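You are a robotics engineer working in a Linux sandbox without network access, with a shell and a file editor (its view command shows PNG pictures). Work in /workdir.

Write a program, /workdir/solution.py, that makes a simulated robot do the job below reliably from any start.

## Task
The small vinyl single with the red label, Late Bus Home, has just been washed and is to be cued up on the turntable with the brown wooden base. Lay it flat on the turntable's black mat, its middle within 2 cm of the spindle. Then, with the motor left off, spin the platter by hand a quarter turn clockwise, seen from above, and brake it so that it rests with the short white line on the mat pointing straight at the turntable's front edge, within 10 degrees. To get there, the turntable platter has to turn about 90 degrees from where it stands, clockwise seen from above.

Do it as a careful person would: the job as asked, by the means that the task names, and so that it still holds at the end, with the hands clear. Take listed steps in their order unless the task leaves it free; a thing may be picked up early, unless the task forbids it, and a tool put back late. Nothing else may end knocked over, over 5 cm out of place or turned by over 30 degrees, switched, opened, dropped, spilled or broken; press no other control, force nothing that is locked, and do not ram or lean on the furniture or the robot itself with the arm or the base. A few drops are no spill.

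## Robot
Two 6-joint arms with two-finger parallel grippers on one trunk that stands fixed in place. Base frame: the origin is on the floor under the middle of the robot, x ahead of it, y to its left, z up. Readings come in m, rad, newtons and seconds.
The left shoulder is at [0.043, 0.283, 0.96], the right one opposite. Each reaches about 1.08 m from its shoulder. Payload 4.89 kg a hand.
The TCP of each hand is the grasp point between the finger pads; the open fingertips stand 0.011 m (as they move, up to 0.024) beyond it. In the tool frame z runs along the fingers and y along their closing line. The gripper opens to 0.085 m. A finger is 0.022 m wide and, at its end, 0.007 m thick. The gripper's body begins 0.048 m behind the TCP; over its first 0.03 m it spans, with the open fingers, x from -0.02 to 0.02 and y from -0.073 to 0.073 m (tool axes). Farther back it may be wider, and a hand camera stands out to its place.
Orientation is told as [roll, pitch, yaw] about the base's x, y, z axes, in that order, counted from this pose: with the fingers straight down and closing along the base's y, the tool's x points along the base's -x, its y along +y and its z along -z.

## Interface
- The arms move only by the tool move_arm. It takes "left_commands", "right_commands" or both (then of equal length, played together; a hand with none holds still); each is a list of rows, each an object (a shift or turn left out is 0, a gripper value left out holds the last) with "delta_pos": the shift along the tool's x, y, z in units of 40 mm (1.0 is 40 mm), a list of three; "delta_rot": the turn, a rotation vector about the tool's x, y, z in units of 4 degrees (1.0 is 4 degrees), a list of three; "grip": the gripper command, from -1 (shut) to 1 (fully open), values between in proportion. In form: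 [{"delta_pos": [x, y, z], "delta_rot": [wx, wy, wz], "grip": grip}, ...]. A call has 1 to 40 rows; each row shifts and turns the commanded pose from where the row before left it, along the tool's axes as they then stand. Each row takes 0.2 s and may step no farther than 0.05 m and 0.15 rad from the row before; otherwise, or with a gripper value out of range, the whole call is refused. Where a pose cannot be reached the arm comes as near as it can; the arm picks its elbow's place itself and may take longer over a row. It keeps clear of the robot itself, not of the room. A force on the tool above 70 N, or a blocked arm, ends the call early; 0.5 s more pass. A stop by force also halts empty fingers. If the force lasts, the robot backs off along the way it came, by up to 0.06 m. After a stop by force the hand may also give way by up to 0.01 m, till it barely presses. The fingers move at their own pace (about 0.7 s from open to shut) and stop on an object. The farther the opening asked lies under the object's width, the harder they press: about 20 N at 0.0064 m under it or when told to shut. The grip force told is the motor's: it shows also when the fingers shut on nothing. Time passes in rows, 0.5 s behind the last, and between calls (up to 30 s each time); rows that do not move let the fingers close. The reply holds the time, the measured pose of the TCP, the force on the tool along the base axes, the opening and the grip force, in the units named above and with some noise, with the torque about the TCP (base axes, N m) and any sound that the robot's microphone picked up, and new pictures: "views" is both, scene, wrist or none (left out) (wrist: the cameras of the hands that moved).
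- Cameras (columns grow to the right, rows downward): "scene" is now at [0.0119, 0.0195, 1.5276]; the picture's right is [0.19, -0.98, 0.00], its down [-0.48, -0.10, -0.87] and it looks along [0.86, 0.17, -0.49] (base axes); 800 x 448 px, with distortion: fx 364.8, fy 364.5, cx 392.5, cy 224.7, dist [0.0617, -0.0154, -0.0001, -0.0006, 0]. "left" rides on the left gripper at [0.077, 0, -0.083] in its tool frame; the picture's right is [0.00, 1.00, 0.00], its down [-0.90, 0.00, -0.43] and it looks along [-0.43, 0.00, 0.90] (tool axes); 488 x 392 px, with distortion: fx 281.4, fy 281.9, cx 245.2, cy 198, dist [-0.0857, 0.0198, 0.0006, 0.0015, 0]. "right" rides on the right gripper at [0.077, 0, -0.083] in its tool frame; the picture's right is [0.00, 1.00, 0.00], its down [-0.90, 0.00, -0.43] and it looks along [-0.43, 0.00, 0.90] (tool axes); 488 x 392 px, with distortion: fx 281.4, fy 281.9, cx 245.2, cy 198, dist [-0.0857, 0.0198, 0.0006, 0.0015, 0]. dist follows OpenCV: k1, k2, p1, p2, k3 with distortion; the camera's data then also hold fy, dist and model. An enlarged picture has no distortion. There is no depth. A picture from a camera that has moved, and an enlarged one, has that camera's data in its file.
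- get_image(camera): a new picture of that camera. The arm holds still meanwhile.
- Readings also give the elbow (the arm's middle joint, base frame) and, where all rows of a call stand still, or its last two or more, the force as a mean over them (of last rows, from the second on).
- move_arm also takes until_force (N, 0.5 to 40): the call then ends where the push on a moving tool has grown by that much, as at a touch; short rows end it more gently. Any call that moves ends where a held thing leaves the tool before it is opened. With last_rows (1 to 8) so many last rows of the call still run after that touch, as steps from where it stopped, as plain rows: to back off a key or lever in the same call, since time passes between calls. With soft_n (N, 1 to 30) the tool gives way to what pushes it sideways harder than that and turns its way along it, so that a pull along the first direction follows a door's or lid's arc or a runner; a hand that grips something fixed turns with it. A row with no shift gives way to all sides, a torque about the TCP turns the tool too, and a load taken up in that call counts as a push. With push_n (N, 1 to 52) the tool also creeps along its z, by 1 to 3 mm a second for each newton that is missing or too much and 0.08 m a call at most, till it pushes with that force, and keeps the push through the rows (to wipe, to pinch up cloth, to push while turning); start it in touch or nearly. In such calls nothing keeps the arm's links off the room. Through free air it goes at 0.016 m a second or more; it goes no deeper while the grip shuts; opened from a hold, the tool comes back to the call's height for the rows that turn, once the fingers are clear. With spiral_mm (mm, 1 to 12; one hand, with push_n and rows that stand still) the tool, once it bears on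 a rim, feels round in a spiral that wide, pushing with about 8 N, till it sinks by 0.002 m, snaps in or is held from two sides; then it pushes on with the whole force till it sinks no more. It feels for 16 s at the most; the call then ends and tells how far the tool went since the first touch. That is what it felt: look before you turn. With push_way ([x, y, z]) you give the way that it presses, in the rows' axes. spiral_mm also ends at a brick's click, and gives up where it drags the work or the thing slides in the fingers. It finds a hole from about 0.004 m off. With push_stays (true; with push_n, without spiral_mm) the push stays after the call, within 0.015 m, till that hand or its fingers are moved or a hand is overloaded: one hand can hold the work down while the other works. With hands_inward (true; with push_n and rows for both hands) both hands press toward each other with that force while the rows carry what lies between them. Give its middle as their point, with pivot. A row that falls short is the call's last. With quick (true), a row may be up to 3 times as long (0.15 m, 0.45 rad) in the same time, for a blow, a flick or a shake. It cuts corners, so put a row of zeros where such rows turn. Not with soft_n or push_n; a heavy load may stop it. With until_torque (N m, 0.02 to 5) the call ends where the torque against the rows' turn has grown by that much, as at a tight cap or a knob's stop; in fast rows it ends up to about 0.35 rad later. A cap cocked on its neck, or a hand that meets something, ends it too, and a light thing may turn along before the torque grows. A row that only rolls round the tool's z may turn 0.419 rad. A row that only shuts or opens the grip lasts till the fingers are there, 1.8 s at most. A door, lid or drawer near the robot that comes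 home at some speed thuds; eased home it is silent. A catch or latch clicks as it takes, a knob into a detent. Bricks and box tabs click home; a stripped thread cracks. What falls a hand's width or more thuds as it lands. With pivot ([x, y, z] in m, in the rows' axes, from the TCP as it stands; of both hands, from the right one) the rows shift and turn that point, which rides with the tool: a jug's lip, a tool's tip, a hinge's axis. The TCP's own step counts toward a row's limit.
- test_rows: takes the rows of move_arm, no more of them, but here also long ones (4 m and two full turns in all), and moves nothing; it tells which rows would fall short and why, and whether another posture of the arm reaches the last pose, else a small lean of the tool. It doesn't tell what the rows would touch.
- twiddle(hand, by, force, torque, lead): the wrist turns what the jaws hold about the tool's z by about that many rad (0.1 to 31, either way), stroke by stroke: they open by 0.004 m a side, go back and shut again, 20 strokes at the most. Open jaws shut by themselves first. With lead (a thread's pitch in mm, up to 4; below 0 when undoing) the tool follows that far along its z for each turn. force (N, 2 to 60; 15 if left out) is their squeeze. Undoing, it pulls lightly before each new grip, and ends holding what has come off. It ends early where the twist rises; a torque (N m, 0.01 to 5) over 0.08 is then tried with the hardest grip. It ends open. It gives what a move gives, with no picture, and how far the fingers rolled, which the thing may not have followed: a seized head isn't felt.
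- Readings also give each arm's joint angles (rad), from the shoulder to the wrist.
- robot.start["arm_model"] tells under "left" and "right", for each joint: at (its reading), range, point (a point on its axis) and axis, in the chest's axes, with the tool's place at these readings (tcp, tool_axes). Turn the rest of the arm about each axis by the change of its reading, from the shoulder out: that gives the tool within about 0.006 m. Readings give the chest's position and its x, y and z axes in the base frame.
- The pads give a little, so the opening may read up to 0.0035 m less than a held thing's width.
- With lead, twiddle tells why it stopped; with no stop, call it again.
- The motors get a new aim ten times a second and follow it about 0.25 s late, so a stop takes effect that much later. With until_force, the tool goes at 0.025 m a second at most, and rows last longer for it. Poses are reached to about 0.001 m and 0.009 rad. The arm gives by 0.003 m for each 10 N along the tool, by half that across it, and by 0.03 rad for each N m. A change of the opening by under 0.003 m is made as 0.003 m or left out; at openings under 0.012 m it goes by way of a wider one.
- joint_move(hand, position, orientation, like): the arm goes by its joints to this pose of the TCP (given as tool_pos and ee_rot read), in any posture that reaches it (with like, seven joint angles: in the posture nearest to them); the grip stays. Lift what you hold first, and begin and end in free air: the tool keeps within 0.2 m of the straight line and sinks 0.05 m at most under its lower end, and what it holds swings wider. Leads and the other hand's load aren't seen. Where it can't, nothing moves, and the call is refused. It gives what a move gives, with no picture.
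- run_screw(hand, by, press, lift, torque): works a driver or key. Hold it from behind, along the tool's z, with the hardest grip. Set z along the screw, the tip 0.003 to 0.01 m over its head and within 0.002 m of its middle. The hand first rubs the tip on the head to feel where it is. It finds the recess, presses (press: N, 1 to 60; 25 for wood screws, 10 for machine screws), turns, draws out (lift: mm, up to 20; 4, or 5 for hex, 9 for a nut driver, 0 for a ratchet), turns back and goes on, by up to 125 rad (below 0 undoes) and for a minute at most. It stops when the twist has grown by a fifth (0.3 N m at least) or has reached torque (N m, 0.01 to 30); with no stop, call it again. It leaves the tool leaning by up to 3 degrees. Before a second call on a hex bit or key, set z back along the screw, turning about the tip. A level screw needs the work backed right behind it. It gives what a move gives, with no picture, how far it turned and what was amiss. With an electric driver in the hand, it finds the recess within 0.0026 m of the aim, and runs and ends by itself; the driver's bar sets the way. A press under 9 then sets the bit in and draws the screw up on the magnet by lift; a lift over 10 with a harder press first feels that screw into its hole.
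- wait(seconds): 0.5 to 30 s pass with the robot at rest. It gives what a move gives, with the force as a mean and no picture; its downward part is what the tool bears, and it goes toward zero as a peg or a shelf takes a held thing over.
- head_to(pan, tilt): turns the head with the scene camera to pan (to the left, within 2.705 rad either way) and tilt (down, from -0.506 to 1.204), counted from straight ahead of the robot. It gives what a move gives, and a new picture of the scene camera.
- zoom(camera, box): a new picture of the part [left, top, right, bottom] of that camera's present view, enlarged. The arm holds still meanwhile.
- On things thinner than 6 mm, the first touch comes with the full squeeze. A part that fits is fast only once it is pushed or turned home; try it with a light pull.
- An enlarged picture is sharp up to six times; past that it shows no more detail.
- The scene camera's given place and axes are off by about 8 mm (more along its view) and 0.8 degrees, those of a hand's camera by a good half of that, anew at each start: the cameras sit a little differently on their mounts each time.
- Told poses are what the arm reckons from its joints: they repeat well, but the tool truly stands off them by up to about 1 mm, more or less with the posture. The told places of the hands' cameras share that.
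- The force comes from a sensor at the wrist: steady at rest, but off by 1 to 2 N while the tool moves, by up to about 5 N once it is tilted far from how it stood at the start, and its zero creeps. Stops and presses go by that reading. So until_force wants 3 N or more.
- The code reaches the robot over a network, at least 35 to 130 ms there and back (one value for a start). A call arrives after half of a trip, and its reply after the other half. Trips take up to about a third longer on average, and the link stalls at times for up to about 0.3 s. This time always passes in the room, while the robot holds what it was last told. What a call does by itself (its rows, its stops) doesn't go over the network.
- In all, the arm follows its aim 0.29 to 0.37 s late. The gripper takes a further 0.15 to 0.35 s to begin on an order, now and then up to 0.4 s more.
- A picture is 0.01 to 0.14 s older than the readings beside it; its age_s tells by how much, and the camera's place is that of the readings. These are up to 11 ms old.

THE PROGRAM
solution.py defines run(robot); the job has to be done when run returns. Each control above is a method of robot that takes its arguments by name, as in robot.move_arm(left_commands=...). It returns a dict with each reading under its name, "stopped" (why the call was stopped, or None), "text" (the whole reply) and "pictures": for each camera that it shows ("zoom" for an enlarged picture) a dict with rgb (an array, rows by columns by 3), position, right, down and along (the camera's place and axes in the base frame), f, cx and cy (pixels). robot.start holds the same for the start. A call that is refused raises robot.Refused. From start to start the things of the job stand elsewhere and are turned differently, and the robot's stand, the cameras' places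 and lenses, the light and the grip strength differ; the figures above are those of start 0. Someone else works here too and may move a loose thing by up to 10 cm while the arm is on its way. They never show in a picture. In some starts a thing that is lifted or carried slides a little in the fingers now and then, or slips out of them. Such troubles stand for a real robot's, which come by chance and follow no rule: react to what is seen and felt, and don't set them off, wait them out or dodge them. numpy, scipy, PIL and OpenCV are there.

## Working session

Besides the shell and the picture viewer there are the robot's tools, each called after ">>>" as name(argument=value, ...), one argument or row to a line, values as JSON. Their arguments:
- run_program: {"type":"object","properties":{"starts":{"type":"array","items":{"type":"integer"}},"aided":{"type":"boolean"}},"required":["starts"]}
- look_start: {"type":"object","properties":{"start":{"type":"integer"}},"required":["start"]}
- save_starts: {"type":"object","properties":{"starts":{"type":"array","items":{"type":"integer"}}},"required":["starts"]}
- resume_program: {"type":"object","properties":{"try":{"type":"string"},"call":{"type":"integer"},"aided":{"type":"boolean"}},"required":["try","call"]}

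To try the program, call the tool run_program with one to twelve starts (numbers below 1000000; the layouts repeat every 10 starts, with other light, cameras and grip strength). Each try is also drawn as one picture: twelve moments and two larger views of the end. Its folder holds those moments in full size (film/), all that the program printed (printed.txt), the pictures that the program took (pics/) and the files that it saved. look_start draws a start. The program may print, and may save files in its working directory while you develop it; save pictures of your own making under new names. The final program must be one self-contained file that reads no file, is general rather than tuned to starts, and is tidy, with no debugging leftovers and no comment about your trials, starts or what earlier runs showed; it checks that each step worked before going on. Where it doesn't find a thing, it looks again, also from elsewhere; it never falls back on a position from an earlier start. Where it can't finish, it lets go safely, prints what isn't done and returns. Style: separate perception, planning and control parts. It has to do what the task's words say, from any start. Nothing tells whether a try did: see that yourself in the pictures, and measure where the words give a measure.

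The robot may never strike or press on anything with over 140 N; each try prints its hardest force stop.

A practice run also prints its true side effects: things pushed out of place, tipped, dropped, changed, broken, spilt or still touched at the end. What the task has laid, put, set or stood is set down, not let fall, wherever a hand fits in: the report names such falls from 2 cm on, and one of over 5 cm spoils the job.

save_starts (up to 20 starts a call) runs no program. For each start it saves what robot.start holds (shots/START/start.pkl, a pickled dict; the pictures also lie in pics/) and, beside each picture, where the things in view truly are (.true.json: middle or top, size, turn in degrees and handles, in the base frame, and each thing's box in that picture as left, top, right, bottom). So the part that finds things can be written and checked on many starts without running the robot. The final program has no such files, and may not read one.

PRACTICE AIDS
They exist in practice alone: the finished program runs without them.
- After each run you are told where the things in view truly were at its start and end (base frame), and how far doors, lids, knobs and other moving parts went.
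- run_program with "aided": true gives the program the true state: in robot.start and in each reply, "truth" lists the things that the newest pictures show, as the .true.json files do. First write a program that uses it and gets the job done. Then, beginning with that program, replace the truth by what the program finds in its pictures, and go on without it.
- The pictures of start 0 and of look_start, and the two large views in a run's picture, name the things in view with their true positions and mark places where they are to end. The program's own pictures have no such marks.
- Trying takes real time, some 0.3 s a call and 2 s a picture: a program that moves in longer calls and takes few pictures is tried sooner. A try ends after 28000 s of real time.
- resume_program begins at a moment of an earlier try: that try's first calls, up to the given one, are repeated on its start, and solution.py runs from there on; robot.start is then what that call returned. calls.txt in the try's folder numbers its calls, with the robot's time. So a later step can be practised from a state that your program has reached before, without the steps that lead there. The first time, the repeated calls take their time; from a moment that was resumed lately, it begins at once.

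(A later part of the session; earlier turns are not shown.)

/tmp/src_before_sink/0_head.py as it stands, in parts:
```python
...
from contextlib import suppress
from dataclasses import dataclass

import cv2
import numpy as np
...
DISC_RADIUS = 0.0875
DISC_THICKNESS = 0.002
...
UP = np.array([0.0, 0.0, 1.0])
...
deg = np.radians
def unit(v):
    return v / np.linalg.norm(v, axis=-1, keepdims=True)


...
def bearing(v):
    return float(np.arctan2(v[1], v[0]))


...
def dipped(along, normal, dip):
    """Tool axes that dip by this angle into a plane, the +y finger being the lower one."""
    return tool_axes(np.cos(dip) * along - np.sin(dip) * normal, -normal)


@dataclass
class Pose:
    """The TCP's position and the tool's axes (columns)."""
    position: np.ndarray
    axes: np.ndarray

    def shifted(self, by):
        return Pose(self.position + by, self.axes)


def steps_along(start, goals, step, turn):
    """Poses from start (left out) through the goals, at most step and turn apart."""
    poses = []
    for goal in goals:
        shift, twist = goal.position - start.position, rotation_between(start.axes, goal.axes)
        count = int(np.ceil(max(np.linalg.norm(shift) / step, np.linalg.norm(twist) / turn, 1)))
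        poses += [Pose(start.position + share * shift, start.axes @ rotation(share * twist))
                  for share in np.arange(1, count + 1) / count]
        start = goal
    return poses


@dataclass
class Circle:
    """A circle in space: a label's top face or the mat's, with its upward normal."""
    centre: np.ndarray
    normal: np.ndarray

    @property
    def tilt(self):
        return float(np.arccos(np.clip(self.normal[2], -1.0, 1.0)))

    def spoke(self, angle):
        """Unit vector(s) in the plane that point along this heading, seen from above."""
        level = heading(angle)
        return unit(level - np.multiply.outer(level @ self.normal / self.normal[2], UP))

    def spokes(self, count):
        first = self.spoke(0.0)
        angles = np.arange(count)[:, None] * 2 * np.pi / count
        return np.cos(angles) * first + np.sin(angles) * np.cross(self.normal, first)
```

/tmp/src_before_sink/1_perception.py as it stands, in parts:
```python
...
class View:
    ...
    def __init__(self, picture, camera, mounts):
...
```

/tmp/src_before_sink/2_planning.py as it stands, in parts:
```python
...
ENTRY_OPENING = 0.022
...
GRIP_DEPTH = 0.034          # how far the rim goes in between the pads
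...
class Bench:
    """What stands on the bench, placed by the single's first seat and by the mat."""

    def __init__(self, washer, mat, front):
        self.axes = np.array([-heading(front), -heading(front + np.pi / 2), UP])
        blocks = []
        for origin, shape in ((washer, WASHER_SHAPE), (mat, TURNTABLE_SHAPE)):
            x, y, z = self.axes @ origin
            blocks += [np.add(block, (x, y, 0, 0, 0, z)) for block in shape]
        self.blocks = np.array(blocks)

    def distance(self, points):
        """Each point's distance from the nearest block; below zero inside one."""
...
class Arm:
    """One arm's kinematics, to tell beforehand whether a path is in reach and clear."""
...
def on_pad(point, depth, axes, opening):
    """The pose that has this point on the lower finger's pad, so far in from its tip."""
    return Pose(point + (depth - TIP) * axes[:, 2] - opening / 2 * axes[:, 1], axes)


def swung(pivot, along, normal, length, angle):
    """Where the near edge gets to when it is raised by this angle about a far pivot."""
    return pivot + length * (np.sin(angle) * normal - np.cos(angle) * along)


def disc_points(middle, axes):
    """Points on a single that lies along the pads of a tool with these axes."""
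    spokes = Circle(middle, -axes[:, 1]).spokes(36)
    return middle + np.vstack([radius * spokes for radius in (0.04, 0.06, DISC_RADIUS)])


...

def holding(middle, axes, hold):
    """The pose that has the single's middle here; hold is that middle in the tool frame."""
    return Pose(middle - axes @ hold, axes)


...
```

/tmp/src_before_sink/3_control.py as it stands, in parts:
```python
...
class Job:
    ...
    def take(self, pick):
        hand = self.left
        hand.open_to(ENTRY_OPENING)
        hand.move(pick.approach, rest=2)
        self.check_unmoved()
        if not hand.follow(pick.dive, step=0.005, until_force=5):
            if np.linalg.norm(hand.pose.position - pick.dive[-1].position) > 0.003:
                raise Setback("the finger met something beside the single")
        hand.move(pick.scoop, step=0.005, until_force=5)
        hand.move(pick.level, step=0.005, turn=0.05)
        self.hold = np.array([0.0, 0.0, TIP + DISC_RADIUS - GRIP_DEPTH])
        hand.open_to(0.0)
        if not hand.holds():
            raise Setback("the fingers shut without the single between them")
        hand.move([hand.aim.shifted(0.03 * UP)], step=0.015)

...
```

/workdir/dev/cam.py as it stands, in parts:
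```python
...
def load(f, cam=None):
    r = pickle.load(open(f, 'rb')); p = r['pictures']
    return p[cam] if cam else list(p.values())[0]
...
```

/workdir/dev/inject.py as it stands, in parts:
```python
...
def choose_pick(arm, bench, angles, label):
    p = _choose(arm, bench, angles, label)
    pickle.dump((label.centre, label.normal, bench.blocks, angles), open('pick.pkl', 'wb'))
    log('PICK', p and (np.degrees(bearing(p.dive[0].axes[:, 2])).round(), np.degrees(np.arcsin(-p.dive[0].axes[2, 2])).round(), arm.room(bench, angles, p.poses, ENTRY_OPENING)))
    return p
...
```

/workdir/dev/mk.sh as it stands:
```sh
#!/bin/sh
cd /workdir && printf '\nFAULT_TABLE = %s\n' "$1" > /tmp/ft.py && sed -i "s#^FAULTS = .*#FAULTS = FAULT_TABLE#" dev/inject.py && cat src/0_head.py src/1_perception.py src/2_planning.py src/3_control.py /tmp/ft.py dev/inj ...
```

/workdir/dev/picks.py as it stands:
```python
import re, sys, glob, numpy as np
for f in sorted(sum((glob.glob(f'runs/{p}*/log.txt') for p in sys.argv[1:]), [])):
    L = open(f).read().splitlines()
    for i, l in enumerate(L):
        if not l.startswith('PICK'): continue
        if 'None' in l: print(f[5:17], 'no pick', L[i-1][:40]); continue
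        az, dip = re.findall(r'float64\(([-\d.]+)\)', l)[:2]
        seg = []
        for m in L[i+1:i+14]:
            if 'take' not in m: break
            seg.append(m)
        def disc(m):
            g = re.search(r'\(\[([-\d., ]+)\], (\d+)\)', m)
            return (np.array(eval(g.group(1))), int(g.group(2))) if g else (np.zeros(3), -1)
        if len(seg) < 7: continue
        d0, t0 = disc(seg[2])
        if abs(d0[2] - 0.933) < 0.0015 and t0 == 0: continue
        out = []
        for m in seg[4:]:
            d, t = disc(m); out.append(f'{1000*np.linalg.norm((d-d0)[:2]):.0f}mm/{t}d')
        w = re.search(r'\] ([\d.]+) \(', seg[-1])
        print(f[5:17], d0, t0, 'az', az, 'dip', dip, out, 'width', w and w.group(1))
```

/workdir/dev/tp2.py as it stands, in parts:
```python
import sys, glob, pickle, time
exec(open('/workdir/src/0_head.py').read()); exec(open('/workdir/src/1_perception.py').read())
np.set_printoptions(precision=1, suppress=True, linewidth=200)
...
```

```bash
cd /workdir && python3 - <<'EOF'
def sub(path, old, new):
    s = open(path).read()
    assert s.count(old) == 1, (path, old[:60], s.count(old))
    open(path, 'w').write(s.replace(old, new))
P = 'src/2_planning.py'
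s = open(P).read()
a, b = s.index('@dataclass\nclass Pick:'), s.index('def holding(')
s = s[:a] + '''@dataclass
class Pick:
    approach: list          # down to over a spot just outside the rim
    dive: list              # the lower fingertip sinks below the rim
    scoop: list             # it slides in under the rim
    level: list             # it raises the rim until the single lies along the pads
    depth: float            # how far the rim then is in between the pads

    @property
    def poses(self):
        return self.approach + self.dive + self.scoop + self.level


def plan_pick(bench, label, azimuth, dip, sink, depth):
    """Take the single by its rim, the fingers pointing this way and dipping this much.

    The lower fingertip sinks so far below the rim and goes in until it has the rim at
    this depth on its pad, wedging it up if need be.
    """
    normal, along = label.normal, label.spoke(azimuth)
    rim = label.centre - DISC_THICKNESS * normal - DISC_RADIUS * along
    pushed = rim + 0.004 * along
    wedged = max(depth * np.sin(dip) - sink, 0.0)
    slope = dip - deg(11)
    entry, grip = dipped(along, normal, dip), dipped(along, normal, slope)

    for lever in np.arange(0.125, 2 * DISC_RADIUS + 0.001, 0.005):
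        pivot = pushed + lever * along
        middle = swung(pivot, along, normal, lever, slope) + DISC_RADIUS * grip[:, 2]
        if bench.distance(disc_points(middle, grip)).min() > -0.002:
            break

    outside = rim - 0.012 * along
    above = on_pad(outside + 0.030 * normal, 0.0, entry, ENTRY_OPENING)
    stages = np.linspace([wedged / lever, dip, ENTRY_OPENING], [slope, slope, DISC_THICKNESS], 4)
    return Pick(
        approach=[above.shifted(0.05 * UP - 0.03 * along), above],
        dive=[on_pad(outside - sink * normal, 0.0, entry, ENTRY_OPENING)],
        scoop=[on_pad(rim, min(sink / np.sin(dip), depth), entry, ENTRY_OPENING),
               on_pad(pushed + wedged * normal, depth, entry, ENTRY_OPENING)],
        level=[on_pad(swung(pivot, along, normal, lever, angle), depth,
                      dipped(along, normal, tilt), gap) for angle, tilt, gap in stages[1:]],
        depth=depth)


def choose_pick(arm, bench, angles, label):
    """The first pick with ample room, else the roomiest that is clear at all, or None.

    On the washer's cone the single can be wedged up the pad.  Lying loose it would be
    pushed away, so there the fingertip sinks as deep as there is room.
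    """
    seated = np.linalg.norm(label.centre - bench.washer) < 0.008
    sinks = [0.0045] if seated else [0.012, 0.009, 0.0065, 0.0045]
    azimuths = deg([-90, -75, -60, -45, -30, -15, 0, -100, 15, 30, 45, 60])
    best, most = None, 0.0005
    for sink, azimuth, dip in product(sinks, azimuths, deg([25, 32, 20, 40])):
        depth = GRIP_DEPTH if seated else np.clip(sink / np.sin(dip), 0.016, GRIP_DEPTH)
        pick = plan_pick(bench, label, azimuth, dip, sink, depth)
        room = arm.room(bench, angles, pick.poses, ENTRY_OPENING)
        if room > 0.002:
            return pick
        if room > most:
            best, most = pick, room
    return best


''' + s[b:]
open(P, 'w').write(s)
sub(P, '''    def __init__(self, washer, mat, front):
''', '''    def __init__(self, washer, mat, front):
        self.washer = washer
''')
sub('src/0_head.py', 'from dataclasses import dataclass\n', 'from dataclasses import dataclass\nfrom itertools import product\n')
sub('src/3_control.py', 'TIP + DISC_RADIUS - GRIP_DEPTH])', 'TIP + DISC_RADIUS - pick.depth])')
sub('dev/inject.py', "arm.room(bench, angles, p.poses, ENTRY_OPENING)))", "arm.room(bench, angles, p.poses, ENTRY_OPENING)), p and round(float(p.depth), 4))")
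EOF
cat > dev/tplan4.py <<'EOF'
import sys, types, pickle, numpy as np, time
src=''.join(open(f'/workdir/src/{n}').read() for n in ('0_head.py','1_perception.py','2_planning.py'))
m=types.ModuleType('m'); sys.modules['m']=m; exec(src,m.__dict__)
cases={'seat':(4,[.8,.22,.934],[0,0,1]),'424':(4,[.804,-.01,.917],[0,-.014,1]),'425':(5,[.806,-.033,.917],[0,-.014,1]),'426':(6,[.805,-.052,.916],[0,0,1]),'427':(7,[.809,-.117,.916],[0,0,1]),'204':(4,[.807,-.041,.914],[0,.4,.91]),'425b':(5,[.857,-.021,.917],[0,-.014,1]),
 '410':(0,[.82,-.186,.928],[-.12,.07,.99]),'410b':(0,[.81,-.15,.928],[0,.139,.99]),'410c':(0,[.81,-.21,.928],[0,-.139,.99]),'410d':(0,[.78,-.18,.928],[-.139,0,.99]),'420':(0,[.786,.179,.939],[0,-.26,.97])}
for name,(lay,c,n) in cases.items():
    start=pickle.load(open(f'/workdir/shots/{lay}/start.pkl','rb'))
    arm=m.Arm(start,'left')
    dy=-.05 if lay in (1,7) else 0
    b=m.Bench(np.array([.8,.22+dy,.932]),np.array([.81,-.18+dy,.914]),np.pi)
    angles=pickle.load(open('/workdir/runs/015_start424/pick.pkl','rb'))[3]
    lab=m.Circle(np.array(c),m.unit(np.array(n,float)))
    t=time.process_time(); p=m.choose_pick(arm,b,angles,lab); t=time.process_time()-t
    if p is None: print(name,'none',round(t,1)); continue
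    z=p.dive[0].axes[:,2]; tip=p.dive[0].position+m.TIP*z+.011*p.dive[0].axes[:,1]
    print(name,'az',round(np.degrees(m.bearing(z))),'dip',round(np.degrees(np.arcsin(-z@lab.normal))),'sink',round(1000*((lab.centre-tip)@lab.normal-.002),1),'depth',round(p.depth*1000,1),'room',round(1000*arm.room(b,angles,p.poses,m.ENTRY_OPENING),1),'t',round(t,1))
EOF
python3 dev/tplan4.py; awk 'length>100' src/*.py
```

```text
seat az -90 dip 25 sink 4.5 depth 34.0 room 2.9 t 0.0
424 az 30 dip 32 sink 9.0 depth 17.0 room 3.2 t 1.7
425 az -15 dip 25 sink 9.0 depth 21.3 room 2.3 t 1.3
426 az -30 dip 40 sink 4.5 depth 16.0 room 2.2 t 3.2
427 az -30 dip 40 sink 9.0 depth 16.0 room 2.8 t 1.3
204 az -5 dip 40 sink 4.5 depth 16.0 room 2.0 t 3.7
425b az 1 dip 40 sink 9.0 depth 16.0 room 3.9 t 1.5
410 none 3.7
410b az 27 dip 25 sink 6.5 depth 16.0 room 2.6 t 2.5
410c az -90 dip 25 sink 12.0 depth 28.4 room 2.3 t 0.0
410d az -93 dip 40 sink 4.5 depth 16.0 room 2.6 t 3.4
420 az -90 dip 25 sink 12.0 depth 28.4 room 3.1 t 0.0
```

```bash
cd /workdir && sh dev/mk.sh "{430:('loosen',0.2),431:('loosen',0.35),432:('loosen',0.48),433:('loosen',0.58),434:('loosen',0.66),435:('loosen',0.72),437:('loosen',0.78),438:('loosen',0.86)}" && echo built
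```

```text
built
```

>>> run_program(
  starts=[430,431,432,433,434,435,437,438],
  aided=true,
)

```text
start 430: the program ran to its end; ended at 140 s after 90 calls; force stops 0; side effects: none; picture: runs/017_start430/film.png
truly, at the start (base frame, m): vinyl single middle [0.8, 0.22, 0.933], turned -180.0 degrees; turntable mat top [0.81, -0.18, 0.914], turned -90.0 degrees; turntable platter middle [0.81, -0.18, 0.906], turned to 0.0 degrees (shut 0.0, open 360.0); washer vacuum switch middle [0.675, 0.25, 0.922], turned to -7.0 degrees (shut -7.0, open 7.0); fluid pump button middle [0.678, 0.19, 0.923], slid to -0.0 (shut 0.0, open 0.008); washer motor switch middle [0.675, 0.31, 0.922], turned to -7.0 degrees (shut -7.0, open 7.0); washer platter middle [0.8, 0.22, 0.926], turned to 0.0 degrees (shut 0.0, open 360.0); duplicator rewind button middle [0.689, 0.41, 0.898], slid to -0.0 (shut 0.0, open 0.003); copy start button middle [0.689, 0.445, 0.898], slid to -0.0 (shut 0.0, open 0.003); suction wand middle [0.819, 0.085, 0.947], turned to 0.0 degrees (shut 0.0, open 72.0); record washer middle [0.78, 0.19, 0.905], turned -90.0 degrees; turntable motor switch middle [0.675, -0.04, 0.902], turned to -7.0 degrees (shut -7.0, open 7.0); turntable speed switch middle [0.675, -0.32, 0.902], turned to -7.0 degrees (shut -7.0, open 7.0)
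truly, at the end (base frame, m): vinyl single middle [0.809, -0.182, 0.915], turned 80.0 degrees; turntable mat top [0.81, -0.18, 0.914], turned 179.0 degrees; turntable platter middle [0.81, -0.18, 0.906], turned to 90.6 degrees (shut 0.0, open 360.0); record level knob middle [0.698, -0.545, 0.967], turned to 135.0 degrees (shut 0.0, open 270.0); copy start button middle [0.689, 0.445, 0.898], slid to -0.0 (shut 0.0, open 0.003); duplicator rewind button middle [0.689, 0.41, 0.898], slid to -0.0 (shut 0.0, open 0.003); tape machine rewind button middle [0.7, -0.665, 0.962], slid to -0.0 (shut 0.0, open 0.003); washer motor switch middle [0.675, 0.31, 0.922], turned to -7.0 degrees (shut -7.0, open 7.0); turntable speed switch middle [0.675, -0.32, 0.902], turned to -7.0 degrees (shut -7.0, open 7.0); duplicator power switch middle [0.687, 0.625, 0.9], turned to -7.0 degrees (shut -7.0, open 7.0); tape machine fast forward button middle [0.7, -0.711, 0.962], slid to -0.0 (shut 0.0, open 0.003); washer vacuum switch middle [0.675, 0.25, 0.922], turned to -7.0 degrees (shut -7.0, open 7.0); tape machine play button middle [0.7, -0.757, 0.962], slid to -0.0 (shut 0.0, open 0.003)
truly, parts that move: turntable platter turns from 0 (shut) to 360 (open) degrees: 0 at the start, 0 to 90.7 on the way, 90.6 at the end; washer vacuum switch turns from -7 (shut) to 7 (open) degrees: -7 at the start, -7 to -7 on the way, -7 at the end; fluid pump button slides from 0 (shut) to 8 (open) mm: -0 at the start, -0 to -0 on the way, -0 at the end; washer motor switch turns from -7 (shut) to 7 (open) degrees: -7 at the start, -7 to -7 on the way, -7 at the end; washer platter turns from 0 (shut) to 360 (open) degrees: 0 at the start, 0 to 0.2 on the way, 0.2 at the end; duplicator rewind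 button slides from 0 (shut) to 3 (open) mm: -0 at the start, -0 to -0 on the way, -0 at the end; copy start button slides from 0 (shut) to 3 (open) mm: -0 at the start, -0 to -0 on the way, -0 at the end; suction wand turns from 0 (shut) to 72 (open) degrees: 0 at the start, 0 to 0.2 on the way, 0.2 at the end
FAULT ('loosen', 0.2)
Setback: the single has slipped out of the fingers.
Done: the single lies on the mat and the white line points at the front.

start 431: the program ran to its end; ended at 222 s after 181 calls; force stops 0; side effects: single red tipped; single red was dropped, not set down; single red doesn't lie flat; vinyl single was let fall 13 cm into its place; picture: runs/017_start431/film.png
truly, at the start (base frame, m): vinyl single middle [0.8, 0.17, 0.933], turned 180.0 degrees; turntable mat top [0.81, -0.23, 0.914], turned -90.0 degrees; turntable platter middle [0.81, -0.23, 0.906], turned to 0.0 degrees (shut 0.0, open 360.0); washer vacuum switch middle [0.675, 0.2, 0.922], turned to -7.0 degrees (shut -7.0, open 7.0); fluid pump button middle [0.678, 0.14, 0.923], slid to -0.0 (shut 0.0, open 0.008); washer motor switch middle [0.675, 0.26, 0.922], turned to -7.0 degrees (shut -7.0, open 7.0); velvet lip middle [0.768, 0.035, 0.937], slid to -0.0 (shut 0.0, open 0.003); turntable speed switch middle [0.675, -0.37, 0.902], turned to -7.0 degrees (shut -7.0, open 7.0); washer platter middle [0.8, 0.17, 0.926], turned to 0.0 degrees (shut 0.0, open 360.0); duplicator rewind button middle [0.689, 0.36, 0.898], slid to -0.0 (shut 0.0, open 0.003); turntable motor switch middle [0.675, -0.09, 0.902], turned to -7.0 degrees (shut -7.0, open 7.0); copy start button middle [0.689, 0.395, 0.898], slid to -0.0 (shut 0.0, open 0.003); suction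 wand middle [0.819, 0.035, 0.947], turned to 0.0 degrees (shut 0.0, open 72.0); record washer middle [0.78, 0.14, 0.905], turned -90.0 degrees
truly, at the end (base frame, m): vinyl single middle [0.804, -0.054, 0.895], turned -177.0 degrees; turntable mat top [0.81, -0.23, 0.914], turned -90.0 degrees; turntable platter middle [0.81, -0.23, 0.906], turned to 0.0 degrees (shut 0.0, open 360.0); record level knob middle [0.698, -0.595, 0.967], turned to 135.0 degrees (shut 0.0, open 270.0); turntable speed switch middle [0.675, -0.37, 0.902], turned to -7.0 degrees (shut -7.0, open 7.0); tape machine rewind button middle [0.7, -0.715, 0.962], slid to -0.0 (shut 0.0, open 0.003); washer motor switch middle [0.675, 0.26, 0.922], turned to -7.0 degrees (shut -7.0, open 7.0); tape machine fast forward button middle [0.7, -0.761, 0.962], slid to -0.0 (shut 0.0, open 0.003)
truly, parts that move: turntable platter turns from 0 (shut) to 360 (open) degrees: 0 at the start, 0 to 0 on the way, 0 at the end; washer vacuum switch turns from -7 (shut) to 7 (open) degrees: -7 at the start, -7 to -7 on the way, -7 at the end; fluid pump button slides from 0 (shut) to 8 (open) mm: -0 at the start, -0 to -0 on the way, -0 at the end; washer motor switch turns from -7 (shut) to 7 (open) degrees: -7 at the start, -7 to -7 on the way, -7 at the end; velvet lip slides from 0 (shut) to 3 (open) mm: -0 at the start, -0 to -0 on the way, -0 at the end; turntable speed switch turns from -7 (shut) to 7 (open) degrees: -7 at the start, -7 to -7 on the way, -7 at the end; washer platter turns from 0 (shut) to 360 (open) degrees: 0 at the start, 0 to 0 on the way, -0 at the end; duplicator rewind button slides from 0 (shut) to 3 (open) mm: -0 at the start, -0 to -0 on the way, -0 at the end
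FAULT ('loosen', 0.35)
Setback: the single has slipped out of the fingers.
Setback: the single with the red label is not to be seen.
Setback: the single with the red label is not to be seen.
Setback: the single with the red label is not to be seen.
solution.py:45: RuntimeWarning: invalid value encountered in divide
  return v / np.linalg.norm(v, axis=-1, keepdims=True)
Setback: the single with the red label is not to be seen.
Setback: the single with the red label is not to be seen.
Setback: the single with the red label is not to be seen.
Setback: the single with the red label is not to be seen.
Not done: the single is not laid on the mat, and the platter is not turned.

start 432: the program ran to its end; ended at 143 s after 90 calls; force stops 0; side effects: none; picture: runs/017_start432/film.png
truly, at the start (base frame, m): vinyl single middle [0.8, 0.22, 0.933], turned 180.0 degrees; turntable mat top [0.81, -0.18, 0.914], turned -90.0 degrees; turntable platter middle [0.81, -0.18, 0.906], turned to 0.0 degrees (shut 0.0, open 360.0); washer vacuum switch middle [0.675, 0.25, 0.922], turned to -7.0 degrees (shut -7.0, open 7.0); washer motor switch middle [0.675, 0.31, 0.922], turned to -7.0 degrees (shut -7.0, open 7.0); fluid pump button middle [0.678, 0.19, 0.923], slid to -0.0 (shut 0.0, open 0.008); turntable motor switch middle [0.675, -0.04, 0.902], turned to -7.0 degrees (shut -7.0, open 7.0); duplicator rewind button middle [0.689, 0.41, 0.898], slid to -0.0 (shut 0.0, open 0.003); turntable speed switch middle [0.675, -0.32, 0.902], turned to -7.0 degrees (shut -7.0, open 7.0); copy start button middle [0.689, 0.445, 0.898], slid to -0.0 (shut 0.0, open 0.003); washer platter middle [0.8, 0.22, 0.926], turned to 0.0 degrees (shut 0.0, open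 360.0); velvet lip middle [0.768, 0.085, 0.937], slid to -0.0 (shut 0.0, open 0.003)
truly, at the end (base frame, m): vinyl single middle [0.808, -0.182, 0.915], turned 90.0 degrees; turntable mat top [0.81, -0.18, 0.914], turned -179.0 degrees; turntable platter middle [0.81, -0.18, 0.906], turned to 89.0 degrees (shut 0.0, open 360.0); record level knob middle [0.698, -0.545, 0.967], turned to 135.0 degrees (shut 0.0, open 270.0); copy start button middle [0.689, 0.445, 0.898], slid to -0.0 (shut 0.0, open 0.003); duplicator rewind button middle [0.689, 0.41, 0.898], slid to -0.0 (shut 0.0, open 0.003); tape machine rewind button middle [0.7, -0.665, 0.962], slid to -0.0 (shut 0.0, open 0.003); washer motor switch middle [0.675, 0.31, 0.922], turned to -7.0 degrees (shut -7.0, open 7.0); turntable speed switch middle [0.675, -0.32, 0.902], turned to -7.0 degrees (shut -7.0, open 7.0); duplicator power switch middle [0.687, 0.625, 0.9], turned to -7.0 degrees (shut -7.0, open 7.0); tape machine fast forward button middle [0.7, -0.711, 0.962], slid to -0.0 (shut 0.0, open 0.003); washer vacuum switch middle [0.675, 0.25, 0.922], turned to -7.0 degrees (shut -7.0, open 7.0); tape machine play button middle [0.7, -0.757, 0.962], slid to -0.0 (shut 0.0, open 0.003)
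truly, parts that move: turntable platter turns from 0 (shut) to 360 (open) degrees: 0 at the start, 0 to 89.5 on the way, 89 at the end; washer vacuum switch turns from -7 (shut) to 7 (open) degrees: -7 at the start, -7 to -7 on the way, -7 at the end; washer motor switch turns from -7 (shut) to 7 (open) degrees: -7 at the start, -7 to -7 on the way, -7 at the end; fluid pump button slides from 0 (shut) to 8 (open) mm: -0 at the start, -0 to -0 on the way, -0 at the end; turntable motor switch turns from -7 (shut) to 7 (open) degrees: -7 at the start, -7 to -7 on the way, -7 at the end; duplicator rewind button slides from 0 (shut) to 3 (open) mm: -0 at the start, -0 to -0 on the way, -0 at the end; turntable speed switch turns from -7 (shut) to 7 (open) degrees: -7 at the start, -7 to -7 on the way, -7 at the end; copy start button slides from 0 (shut) to 3 (open) mm: -0 at the start, -0 to -0 on the way, -0 at the end
FAULT ('loosen', 0.48)
Setback: the single has slipped out of the fingers.
Done: the single lies on the mat and the white line points at the front.

start 433: the program ran to its end; ended at 148 s after 93 calls; force stops 0; side effects: none; picture: runs/017_start433/film.png
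truly, at the start (base frame, m): vinyl single middle [0.8, 0.22, 0.933], turned -180.0 degrees; turntable mat top [0.81, -0.18, 0.914], turned -90.0 degrees; turntable platter middle [0.81, -0.18, 0.906], turned to 0.0 degrees (shut 0.0, open 360.0); turntable motor switch middle [0.675, -0.04, 0.902], turned to -7.0 degrees (shut -7.0, open 7.0); turntable speed switch middle [0.675, -0.32, 0.902], turned to -7.0 degrees (shut -7.0, open 7.0); washer vacuum switch middle [0.675, 0.25, 0.922], turned to -7.0 degrees (shut -7.0, open 7.0); fluid pump button middle [0.678, 0.19, 0.923], slid to -0.0 (shut 0.0, open 0.008); washer motor switch middle [0.675, 0.31, 0.922], turned to -7.0 degrees (shut -7.0, open 7.0); velvet lip middle [0.768, 0.085, 0.937], slid to -0.0 (shut 0.0, open 0.003); washer platter middle [0.8, 0.22, 0.926], turned to 0.0 degrees (shut 0.0, open 360.0); duplicator rewind button middle [0.689, 0.41, 0.898], slid to -0.0 (shut 0.0, open 0.003); tone arm middle [0.84, -0.38, 0.948], turned to 9.0 degrees (shut 0.0, open 9.0); copy start button middle [0.689, 0.445, 0.898], slid to -0.0 (shut 0.0, open 0.003); suction wand middle [0.819, 0.085, 0.947], turned to 0.0 degrees (shut 0.0, open 72.0); record washer middle [0.78, 0.19, 0.905], turned -90.0 degrees; record level knob middle [0.698, -0.545, 0.967], turned to 135.0 degrees (shut 0.0, open 270.0)
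truly, at the end (base frame, m): vinyl single middle [0.812, -0.18, 0.915], turned 20.0 degrees; turntable mat top [0.81, -0.18, 0.914], turned -178.0 degrees; turntable platter middle [0.81, -0.18, 0.906], turned to 88.3 degrees (shut 0.0, open 360.0); record level knob middle [0.698, -0.545, 0.967], turned to 135.0 degrees (shut 0.0, open 270.0); copy start button middle [0.689, 0.445, 0.898], slid to -0.0 (shut 0.0, open 0.003); tape machine rewind button middle [0.7, -0.665, 0.962], slid to -0.0 (shut 0.0, open 0.003); duplicator rewind button middle [0.689, 0.41, 0.898], slid to -0.0 (shut 0.0, open 0.003); washer motor switch middle [0.675, 0.31, 0.922], turned to -7.0 degrees (shut -7.0, open 7.0); turntable speed switch middle [0.675, -0.32, 0.902], turned to -7.0 degrees (shut -7.0, open 7.0); duplicator power switch middle [0.687, 0.625, 0.9], turned to -7.0 degrees (shut -7.0, open 7.0); tape machine fast forward button middle [0.7, -0.711, 0.962], slid to -0.0 (shut 0.0, open 0.003); washer vacuum switch middle [0.675, 0.25, 0.922], turned to -7.0 degrees (shut -7.0, open 7.0); tape machine play button middle [0.7, -0.757, 0.962], slid to -0.0 (shut 0.0, open 0.003)
truly, parts that move: turntable platter turns from 0 (shut) to 360 (open) degrees: 0 at the start, 0 to 88.3 on the way, 88.3 at the end; turntable motor switch turns from -7 (shut) to 7 (open) degrees: -7 at the start, -7 to -7 on the way, -7 at the end; turntable speed switch turns from -7 (shut) to 7 (open) degrees: -7 at the start, -7 to -7 on the way, -7 at the end; washer vacuum switch turns from -7 (shut) to 7 (open) degrees: -7 at the start, -7 to -7 on the way, -7 at the end; fluid pump button slides from 0 (shut) to 8 (open) mm: -0 at the start, -0 to -0 on the way, -0 at the end; washer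 motor switch turns from -7 (shut) to 7 (open) degrees: -7 at the start, -7 to -7 on the way, -7 at the end; velvet lip slides from 0 (shut) to 3 (open) mm: -0 at the start, -0 to -0 on the way, -0 at the end; washer platter turns from 0 (shut) to 360 (open) degrees: 0 at the start, 0 to 0.1 on the way, 0.1 at the end
FAULT ('loosen', 0.58)
Setback: the single has slipped out of the fingers.
Done: the single lies on the mat and the white line points at the front.

start 434: the program ran to its end; ended at 217 s after 135 calls; force stops 0; side effects: none; picture: runs/017_start434/film.png
truly, at the start (base frame, m): vinyl single middle [0.8, 0.22, 0.933], turned 180.0 degrees; turntable mat top [0.81, -0.18, 0.914], turned -90.0 degrees; turntable platter middle [0.81, -0.18, 0.906], turned to 0.0 degrees (shut 0.0, open 360.0); turntable speed switch middle [0.675, -0.32, 0.902], turned to -7.0 degrees (shut -7.0, open 7.0); tone arm middle [0.84, -0.38, 0.948], turned to 9.0 degrees (shut 0.0, open 9.0); washer vacuum switch middle [0.675, 0.25, 0.922], turned to -7.0 degrees (shut -7.0, open 7.0); fluid pump button middle [0.678, 0.19, 0.923], slid to -0.0 (shut 0.0, open 0.008); turntable motor switch middle [0.675, -0.04, 0.902], turned to -7.0 degrees (shut -7.0, open 7.0); record level knob middle [0.698, -0.545, 0.967], turned to 135.0 degrees (shut 0.0, open 270.0); washer motor switch middle [0.675, 0.31, 0.922], turned to -7.0 degrees (shut -7.0, open 7.0); reel tape machine left meter needle middle [0.755, -0.537, 0.962], turned to -0.0 degrees (shut 0.0, open 80.0); tone arm pivot middle [0.92, -0.38, 0.937], turned to 0.0 degrees (shut 0.0, open 48.0); velvet lip middle [0.768, 0.085, 0.937], slid to -0.0 (shut 0.0, open 0.003); washer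 platter middle [0.8, 0.22, 0.926], turned to -0.0 degrees (shut 0.0, open 360.0); duplicator rewind button middle [0.689, 0.41, 0.898], slid to -0.0 (shut 0.0, open 0.003); copy start button middle [0.689, 0.445, 0.898], slid to -0.0 (shut 0.0, open 0.003)
truly, at the end (base frame, m): vinyl single middle [0.811, -0.18, 0.915], turned 35.0 degrees; turntable mat top [0.81, -0.18, 0.914], turned -179.0 degrees; turntable platter middle [0.81, -0.18, 0.906], turned to 89.4 degrees (shut 0.0, open 360.0); record level knob middle [0.698, -0.545, 0.967], turned to 135.0 degrees (shut 0.0, open 270.0); copy start button middle [0.689, 0.445, 0.898], slid to -0.0 (shut 0.0, open 0.003); duplicator rewind button middle [0.689, 0.41, 0.898], slid to -0.0 (shut 0.0, open 0.003); tape machine rewind button middle [0.7, -0.665, 0.962], slid to -0.0 (shut 0.0, open 0.003); turntable speed switch middle [0.675, -0.32, 0.902], turned to -7.0 degrees (shut -7.0, open 7.0); duplicator power switch middle [0.687, 0.625, 0.9], turned to -7.0 degrees (shut -7.0, open 7.0); tape machine fast forward button middle [0.7, -0.711, 0.962], slid to -0.0 (shut 0.0, open 0.003); washer vacuum switch middle [0.675, 0.25, 0.922], turned to -7.0 degrees (shut -7.0, open 7.0); tape machine play button middle [0.7, -0.757, 0.962], slid to -0.0 (shut 0.0, open 0.003)
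truly, parts that move: turntable platter turns from 0 (shut) to 360 (open) degrees: 0 at the start, 0 to 89.4 on the way, 89.4 at the end; turntable speed switch turns from -7 (shut) to 7 (open) degrees: -7 at the start, -7 to -7 on the way, -7 at the end; tone arm turns from 0 (shut) to 9 (open) degrees: 9 at the start, 9 to 9 on the way, 9 at the end; washer vacuum switch turns from -7 (shut) to 7 (open) degrees: -7 at the start, -7 to -7 on the way, -7 at the end; fluid pump button slides from 0 (shut) to 8 (open) mm: -0 at the start, -0 to -0 on the way, -0 at the end; turntable motor switch turns from -7 (shut) to 7 (open) degrees: -7 at the start, -7 to -7 on the way, -7 at the end; record level knob turns from 0 (shut) to 270 (open) degrees: 135 at the start, 135 to 135 on the way, 135 at the end; washer motor switch turns from -7 (shut) to 7 (open) degrees: -7 at the start, -7 to -7 on the way, -7 at the end
FAULT ('loosen', 0.66)
Setback: the single has slipped out of the fingers.
Setback: the fingers shut without the single between them.
Setback: the fingers shut without the single between them.
Done: the single lies on the mat and the white line points at the front.

start 435: the program ran to its end; ended at 138 s after 86 calls; force stops 0; side effects: none; picture: runs/017_start435/film.png
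truly, at the start (base frame, m): vinyl single middle [0.8, 0.22, 0.933], turned 180.0 degrees; turntable mat top [0.81, -0.18, 0.914], turned -90.0 degrees; turntable platter middle [0.81, -0.18, 0.906], turned to 0.0 degrees (shut 0.0, open 360.0); turntable speed switch middle [0.675, -0.32, 0.902], turned to -7.0 degrees (shut -7.0, open 7.0); turntable motor switch middle [0.675, -0.04, 0.902], turned to -7.0 degrees (shut -7.0, open 7.0); fluid pump button middle [0.678, 0.19, 0.923], slid to -0.0 (shut 0.0, open 0.008); washer vacuum switch middle [0.675, 0.25, 0.922], turned to -7.0 degrees (shut -7.0, open 7.0); washer motor switch middle [0.675, 0.31, 0.922], turned to -7.0 degrees (shut -7.0, open 7.0); tone arm middle [0.84, -0.38, 0.948], turned to 9.0 degrees (shut 0.0, open 9.0); velvet lip middle [0.768, 0.085, 0.937], slid to -0.0 (shut 0.0, open 0.003)
truly, at the end (base frame, m): vinyl single middle [0.808, -0.182, 0.915], turned 32.0 degrees; turntable mat top [0.81, -0.18, 0.914], turned -179.0 degrees; turntable platter middle [0.81, -0.18, 0.906], turned to 89.3 degrees (shut 0.0, open 360.0); record level knob middle [0.698, -0.545, 0.967], turned to 135.0 degrees (shut 0.0, open 270.0); copy start button middle [0.689, 0.445, 0.898], slid to -0.0 (shut 0.0, open 0.003); duplicator rewind button middle [0.689, 0.41, 0.898], slid to -0.0 (shut 0.0, open 0.003); tape machine rewind button middle [0.7, -0.665, 0.962], slid to -0.0 (shut 0.0, open 0.003); washer motor switch middle [0.675, 0.31, 0.922], turned to -7.0 degrees (shut -7.0, open 7.0); turntable speed switch middle [0.675, -0.32, 0.902], turned to -7.0 degrees (shut -7.0, open 7.0); duplicator power switch middle [0.687, 0.625, 0.9], turned to -7.0 degrees (shut -7.0, open 7.0);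 tape machine fast forward button middle [0.7, -0.711, 0.962], slid to -0.0 (shut 0.0, open 0.003); washer vacuum switch middle [0.675, 0.25, 0.922], turned to -7.0 degrees (shut -7.0, open 7.0); tape machine play button middle [0.7, -0.757, 0.962], slid to -0.0 (shut 0.0, open 0.003)
truly, parts that move: turntable platter turns from 0 (shut) to 360 (open) degrees: 0 at the start, 0 to 89.3 on the way, 89.3 at the end; turntable speed switch turns from -7 (shut) to 7 (open) degrees: -7 at the start, -7 to -7 on the way, -7 at the end; turntable motor switch turns from -7 (shut) to 7 (open) degrees: -7 at the start, -7 to -7 on the way, -7 at the end; fluid pump button slides from 0 (shut) to 8 (open) mm: -0 at the start, -0 to -0 on the way, -0 at the end; washer vacuum switch turns from -7 (shut) to 7 (open) degrees: -7 at the start, -7 to -7 on the way, -7 at the end; washer motor switch turns from -7 (shut) to 7 (open) degrees: -7 at the start, -7 to -7 on the way, -7 at the end; tone arm turns from 0 (shut) to 9 (open) degrees: 9 at the start, 9 to 9 on the way, 9 at the end; velvet lip slides from 0 (shut) to 3 (open) mm: -0 at the start, -0 to -0 on the way, -0 at the end
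FAULT ('loosen', 0.72)
Setback: the single has slipped out of the fingers.
Done: the single lies on the mat and the white line points at the front.

start 437: the program ran to its end; ended at 141 s after 88 calls; force stops 0; side effects: none; picture: runs/017_start437/film.png
truly, at the start (base frame, m): vinyl single middle [0.8, 0.17, 0.933], turned 180.0 degrees; turntable mat top [0.81, -0.23, 0.914], turned -90.0 degrees; turntable platter middle [0.81, -0.23, 0.906], turned to 0.0 degrees (shut 0.0, open 360.0); turntable motor switch middle [0.675, -0.09, 0.902], turned to -7.0 degrees (shut -7.0, open 7.0); turntable speed switch middle [0.675, -0.37, 0.902], turned to -7.0 degrees (shut -7.0, open 7.0); washer vacuum switch middle [0.675, 0.2, 0.922], turned to -7.0 degrees (shut -7.0, open 7.0); fluid pump button middle [0.678, 0.14, 0.923], slid to -0.0 (shut 0.0, open 0.008); washer motor switch middle [0.675, 0.26, 0.922], turned to -7.0 degrees (shut -7.0, open 7.0); velvet lip middle [0.768, 0.035, 0.937], slid to -0.0 (shut 0.0, open 0.003); tone arm middle [0.84, -0.43, 0.948], turned to 9.0 degrees (shut 0.0, open 9.0); record level knob middle [0.698, -0.595, 0.967], turned to 135.0 degrees (shut 0.0, open 270.0); suction wand middle [0.819, 0.035, 0.947], turned to 0.0 degrees (shut 0.0, open 72.0)
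truly, at the end (base frame, m): vinyl single middle [0.808, -0.232, 0.915], turned 33.0 degrees; turntable mat top [0.81, -0.23, 0.914], turned -179.0 degrees; turntable platter middle [0.81, -0.23, 0.906], turned to 88.6 degrees (shut 0.0, open 360.0); record level knob middle [0.698, -0.595, 0.967], turned to 135.0 degrees (shut 0.0, open 270.0); turntable speed switch middle [0.675, -0.37, 0.902], turned to -7.0 degrees (shut -7.0, open 7.0); duplicator power switch middle [0.687, 0.575, 0.9], turned to -7.0 degrees (shut -7.0, open 7.0); copy start button middle [0.689, 0.395, 0.898], slid to -0.0 (shut 0.0, open 0.003); duplicator rewind button middle [0.689, 0.36, 0.898], slid to -0.0 (shut 0.0, open 0.003); tape machine rewind button middle [0.7, -0.715, 0.962], slid to -0.0 (shut 0.0, open 0.003); washer motor switch middle [0.675, 0.26, 0.922], turned to -7.0 degrees (shut -7.0, open 7.0); erase button middle [0.68, 0.69, 0.888], slid to -0.0 (shut 0.0, open 0.003); tape machine fast forward button middle [0.7, -0.761, 0.962], slid to -0.0 (shut 0.0, open 0.003)
truly, parts that move: turntable platter turns from 0 (shut) to 360 (open) degrees: 0 at the start, 0 to 88.7 on the way, 88.6 at the end; turntable motor switch turns from -7 (shut) to 7 (open) degrees: -7 at the start, -7 to -7 on the way, -7 at the end; turntable speed switch turns from -7 (shut) to 7 (open) degrees: -7 at the start, -7 to -7 on the way, -7 at the end; washer vacuum switch turns from -7 (shut) to 7 (open) degrees: -7 at the start, -7 to -7 on the way, -7 at the end; fluid pump button slides from 0 (shut) to 8 (open) mm: -0 at the start, -0 to -0 on the way, -0 at the end; washer motor switch turns from -7 (shut) to 7 (open) degrees: -7 at the start, -7 to -7 on the way, -7 at the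 end; velvet lip slides from 0 (shut) to 3 (open) mm: -0 at the start, -0 to -0 on the way, -0 at the end; tone arm turns from 0 (shut) to 9 (open) degrees: 9 at the start, 9 to 9 on the way, 9 at the end
FAULT ('loosen', 0.78)
Setback: the single has slipped out of the fingers.
Done: the single lies on the mat and the white line points at the front.

start 438: the program ran to its end; ended at 132 s after 107 calls; force stops 0; side effects: single red doesn't lie flat; picture: runs/017_start438/film.png
truly, at the start (base frame, m): vinyl single middle [0.85, 0.17, 0.933], turned 180.0 degrees; turntable mat top [0.86, -0.23, 0.914], turned -90.0 degrees; turntable platter middle [0.86, -0.23, 0.906], turned to 0.0 degrees (shut 0.0, open 360.0); washer motor switch middle [0.725, 0.26, 0.922], turned to -7.0 degrees (shut -7.0, open 7.0); turntable motor switch middle [0.725, -0.09, 0.902], turned to -7.0 degrees (shut -7.0, open 7.0); washer vacuum switch middle [0.725, 0.2, 0.922], turned to -7.0 degrees (shut -7.0, open 7.0); turntable speed switch middle [0.725, -0.37, 0.902], turned to -7.0 degrees (shut -7.0, open 7.0); fluid pump button middle [0.728, 0.14, 0.923], slid to -0.0 (shut 0.0, open 0.008); duplicator rewind button middle [0.739, 0.36, 0.898], slid to -0.0 (shut 0.0, open 0.003); copy start button middle [0.739, 0.395, 0.898], slid to -0.0 (shut 0.0, open 0.003)
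truly, at the end (base frame, m): vinyl single middle [0.867, -0.195, 0.926], turned 176.0 degrees; turntable mat top [0.86, -0.23, 0.914], turned -91.0 degrees; turntable platter middle [0.86, -0.23, 0.906], turned to 0.9 degrees (shut 0.0, open 360.0); record level knob middle [0.748, -0.595, 0.967], turned to 135.0 degrees (shut 0.0, open 270.0); turntable speed switch middle [0.725, -0.37, 0.902], turned to -7.0 degrees (shut -7.0, open 7.0); duplicator power switch middle [0.737, 0.575, 0.9], turned to -7.0 degrees (shut -7.0, open 7.0); copy start button middle [0.739, 0.395, 0.898], slid to -0.0 (shut 0.0, open 0.003); duplicator rewind button middle [0.739, 0.36, 0.898], slid to -0.0 (shut 0.0, open 0.003); reel tape machine left meter needle middle [0.805, -0.587, 0.962], turned to -0.0 degrees (shut 0.0, open 80.0); tape machine rewind button middle [0.75, -0.715, 0.962], slid to -0.0 (shut 0.0, open 0.003); washer motor switch middle [0.725, 0.26, 0.922], turned to -7.0 degrees (shut -7.0, open 7.0)
truly, parts that move: turntable platter turns from 0 (shut) to 360 (open) degrees: 0 at the start, 0 to 0.9 on the way, 0.9 at the end; washer motor switch turns from -7 (shut) to 7 (open) degrees: -7 at the start, -7 to -7 on the way, -7 at the end; turntable motor switch turns from -7 (shut) to 7 (open) degrees: -7 at the start, -7 to -7 on the way, -7 at the end; washer vacuum switch turns from -7 (shut) to 7 (open) degrees: -7 at the start, -7 to -7 on the way, -7 at the end; turntable speed switch turns from -7 (shut) to 7 (open) degrees: -7 at the start, -7 to -7 on the way, -7 at the end; fluid pump button slides from 0 (shut) to 8 (open) mm: -0 at the start, -0 to -0 on the way, -0 at the end; duplicator rewind button slides from 0 (shut) to 3 (open) mm: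 -0 at the start, -0 to -0 on the way, -0 at the end; copy start button slides from 0 (shut) to 3 (open) mm: -0 at the start, -0 to -0 on the way, -0 at the end
FAULT ('loosen', 0.86)
Setback: the single has slipped out of the fingers.
Setback: the turntable's mat is no longer where it was.
Setback: the turntable's mat is no longer where it was.
Setback: the turntable's mat is no longer where it was.
Setback: the turntable's mat is no longer where it was.
Setback: the turntable's mat is no longer where it was.
Setback: the turntable's mat is no longer where it was.
Setback: the turntable's mat is no longer where it was.
Not done: the single is not laid on the mat, and the platter is not turned.
```

```bash
cd /workdir; ls runs/017_start438/pics | grep png | tr '\n' ' ' | cut -c1-1500; echo; sed -n 28,52p runs/017_start438/log.txt | cut -c1-200; python3 dev/picks.py 017 | cut -c1-170; grep PICK runs/017*/log.txt | grep -v 0.034 | sed 's/np.float64//g'; cat dev/mont.py
```

```text
000_left.png 000_right.png 000_scene.png 003_scene.png 004_zoom.png 005_scene.png 006_zoom.png 007_zoom.png 011_left.png 013_left.png 016_left.png 018_left.png 021_left.png 022_zoom.png 025_left.png 038_zoom.png 046_scene.png 047_zoom.png 048_zoom.png 049_zoom.png 050_zoom.png 054_left.png 056_left.png 058_left.png 059_zoom.png 060_zoom.png 065_left.png 072_zoom.png 073_scene.png 074_zoom.png 075_scene.png 076_zoom.png 077_scene.png 078_zoom.png 079_scene.png 080_zoom.png 081_scene.png 082_zoom.png 083_scene.png 084_zoom.png 085_scene.png 086_zoom.png 087_scene.png 088_zoom.png 089_scene.png 090_zoom.png 091_scene.png 092_zoom.png 093_scene.png 094_zoom.png 095_scene.png 096_zoom.png 097_scene.png 098_zoom.png 099_scene.png 100_zoom.png 101_scene.png 102_zoom.png 103_scene.png 104_zoom.png 105_scene.png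 106_zoom.png 107_scene.png 108_zoom.png 109_scene.png 110_zoom.png 111_scene.png 112_zoom.png 113_scene.png 

lay_single/take/open_to 35.4 l [0.8505, 0.2397, 0.9605] [1.5, -4.8, -4.3] 0.0024 ([0.85, 0.164, 0.942], 14) 0.0 
take/move/follow 36.6 l [0.8509, 0.2398, 0.9907] [1.7, -4.3, -5.3] 0.0024 ([0.849, 0.164, 0.972], 14) 0.0 
set_down/move/follow 38.2 l [0.8508, 0.2381, 1.056] [1.7, -4.2, -5.5] 0.0024 ([0.849, 0.164, 1.032], 18) 0.0 
set_down/move/follow 42.5 l [0.8598, -0.1073, 1.0638] [1.8, -4.2, -4.8] 0.0024 ([0.859, -0.178, 1.033], 24) 0.0 
lay_single/set_down/open_to 44.6 l [0.8591, -0.1081, 1.0634] [2.2, -3.7, -4.6] 0.012 ([0.858, -0.178, 0.994], 48) -0.0 
_run_code/lay_single/set_down 45.6 wait ([0.859, -0.178, 0.994], 48) -0.0 
inspect/close_up/zoom None zoom ([0.859, -0.178, 0.994], 48) -0.0 
set_down/move/follow 47.6 l [0.859, -0.1082, 1.0654] [2.3, -3.9, -4.2] 0.012 ([0.859, -0.203, 0.927], 7) -0.0 
measure_hold/holds/open_to 48.9 l [0.8591, -0.1081, 1.0653] [2.2, -3.8, -4.4] 0.0 ([0.859, -0.203, 0.927], 8) -0.0 
lay_single/clear_hands/open_to 50.1 l [0.8592, -0.1081, 1.0653] [2.3, -3.9, -4.3] 0.0219 ([0.859, -0.203, 0.927], 8) -0.0 
park/move/follow 50.9 l [0.8594, -0.1081, 1.0702] [2.1, -4.0, -4.9] 0.0219 ([0.859, -0.203, 0.927], 8) -0.0 
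park/move/follow 55.4 l [0.45, 0.4799, 1.1997] [0.3, 0.0, -0.2] 0.0219 ([0.859, -0.203, 0.927], 8) -0.0 
views_around/sweep/turn 56.4 head_to ([0.859, -0.203, 0.927], 8) -0.0 
views_around/sweep/zoom None zoom ([0.859, -0.203, 0.927], 8) -0.0 
inspect/close_up/zoom None zoom ([0.859, -0.203, 0.927], 8) -0.0 
inspect/close_up/zoom None zoom ([0.859, -0.203, 0.927], 8) -0.0 
inspect/close_up/zoom None zoom ([0.859, -0.203, 0.927], 8) -0.0 
survey/survey/open_to 58.8 l [0.45, 0.48, 1.2001] [-0.1, -0.2, 0.3] 0.0852 ([0.859, -0.203, 0.927], 8) -0.0 
survey/move/follow 63.5 l [0.712, -0.1439, 1.1177] [0.4, 0.3, -1.6] 0.0852 ([0.859, -0.203, 0.927], 8) -0.0 
survey/survey/from_hand None get_image ([0.859, -0.203, 0.927], 8) -0.0 
survey/move/follow 66.7 l [0.7803, -0.0774, 1.1162] [1.6, -1.9, -3.0] 0.0852 ([0.859, -0.203, 0.927], 8) -0.0 
survey/survey/from_hand None get_image ([0.859, -0.203, 0.927], 8) -0.0 
survey/move/follow 68.3 l [0.8133, -0.1132, 1.0709] [1.6, -1.3, -2.6] 0.0852 ([0.859, -0.203, 0.927], 8) -0.0 
survey/survey/from_hand None get_image ([0.859, -0.203, 0.927], 8) -0.0 
inspect/close_up/zoom None zoom ([0.859, -0.203, 0.927], 8) -0.0 
017_start430 [0.739 0.081 0.948] 22 az -80.0 dip 26.0 ['0mm/22d', '1mm/22d', '5mm/27d', '6mm/27d'] width 0.002
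017_start432 [0.791 0.032 0.942] 31 az -76.0 dip 58.0 ['1mm/31d', '20mm/47d', '21mm/52d', '25mm/50d'] width 0.0024
017_start433 [ 0.805 -0.013  0.916] 1 az -14.0 dip 40.0 ['6mm/1d', '21mm/27d', '25mm/27d', '23mm/30d'] width 0.002
017_start434 [ 0.806 -0.047  0.916] 1 az -30.0 dip 40.0 ['12mm/1d', '16mm/0d', '16mm/0d'] width 0.0
017_start434 [ 0.819 -0.056  0.915] 0 az -30.0 dip 40.0 ['13mm/0d', '13mm/0d', '22mm/0d', '22mm/0d'] width 0.0
017_start434 [ 0.838 -0.068  0.915] 0 az -30.0 dip 40.0 ['8mm/0d', '23mm/24d', '25mm/27d', '23mm/31d'] width 0.0023
017_start435 [ 0.806 -0.072  0.915] 0 az -30.0 dip 40.0 ['3mm/0d', '18mm/24d', '21mm/27d', '19mm/30d'] width 0.0021
017_start437 [ 0.806 -0.122  0.915] 0 az -30.0 dip 40.0 ['5mm/0d', '19mm/24d', '22mm/27d', '19mm/30d'] width 0.0019
017_start438 [ 0.859 -0.203  0.927] 8 az 9.0 dip 41.0 ['4mm/8d', '17mm/27d', '20mm/29d', '18mm/31d'] width 0.0021
runs/017_start430/log.txt:PICK ((-80.0), (26.0), (0.004963922751604004)) 0.0284
runs/017_start432/log.txt:PICK ((-76.0), (58.0), (0.007759093078472116)) 0.0226
runs/017_start433/log.txt:PICK ((-14.0), (40.0), (0.0029697390574730228)) 0.016
runs/017_start434/log.txt:PICK ((-30.0), (40.0), (0.0026053594237603105)) 0.016
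runs/017_start434/log.txt:PICK ((-30.0), (40.0), (0.0032788594886763514)) 0.016
runs/017_start434/log.txt:PICK ((-30.0), (40.0), (0.004648303457338909)) 0.016
runs/017_start435/log.txt:PICK ((-30.0), (40.0), (0.0023608024068196842)) 0.0187
runs/017_start437/log.txt:PICK ((-30.0), (40.0), (0.004633199837018598)) 0.016
runs/017_start438/log.txt:PICK ((9.0), (41.0), (0.002549348410526009)) 0.016
import sys
from PIL import Image
out, cols, scale = sys.argv[1], int(sys.argv[2]), float(sys.argv[3])
ims = [Image.open(f).convert('RGB') for f in sys.argv[4:]]
ims = [i.resize((int(i.width*scale), int(i.height*scale)), Image.LANCZOS) for i in ims]
w, h = max(i.width for i in ims), max(i.height for i in ims)
M = Image.new('RGB', (w*cols, h*((len(ims)+cols-1)//cols)))
for k, i in enumerate(ims): M.paste(i, (w*(k%cols), h*(k//cols)))
M.save(out)
```

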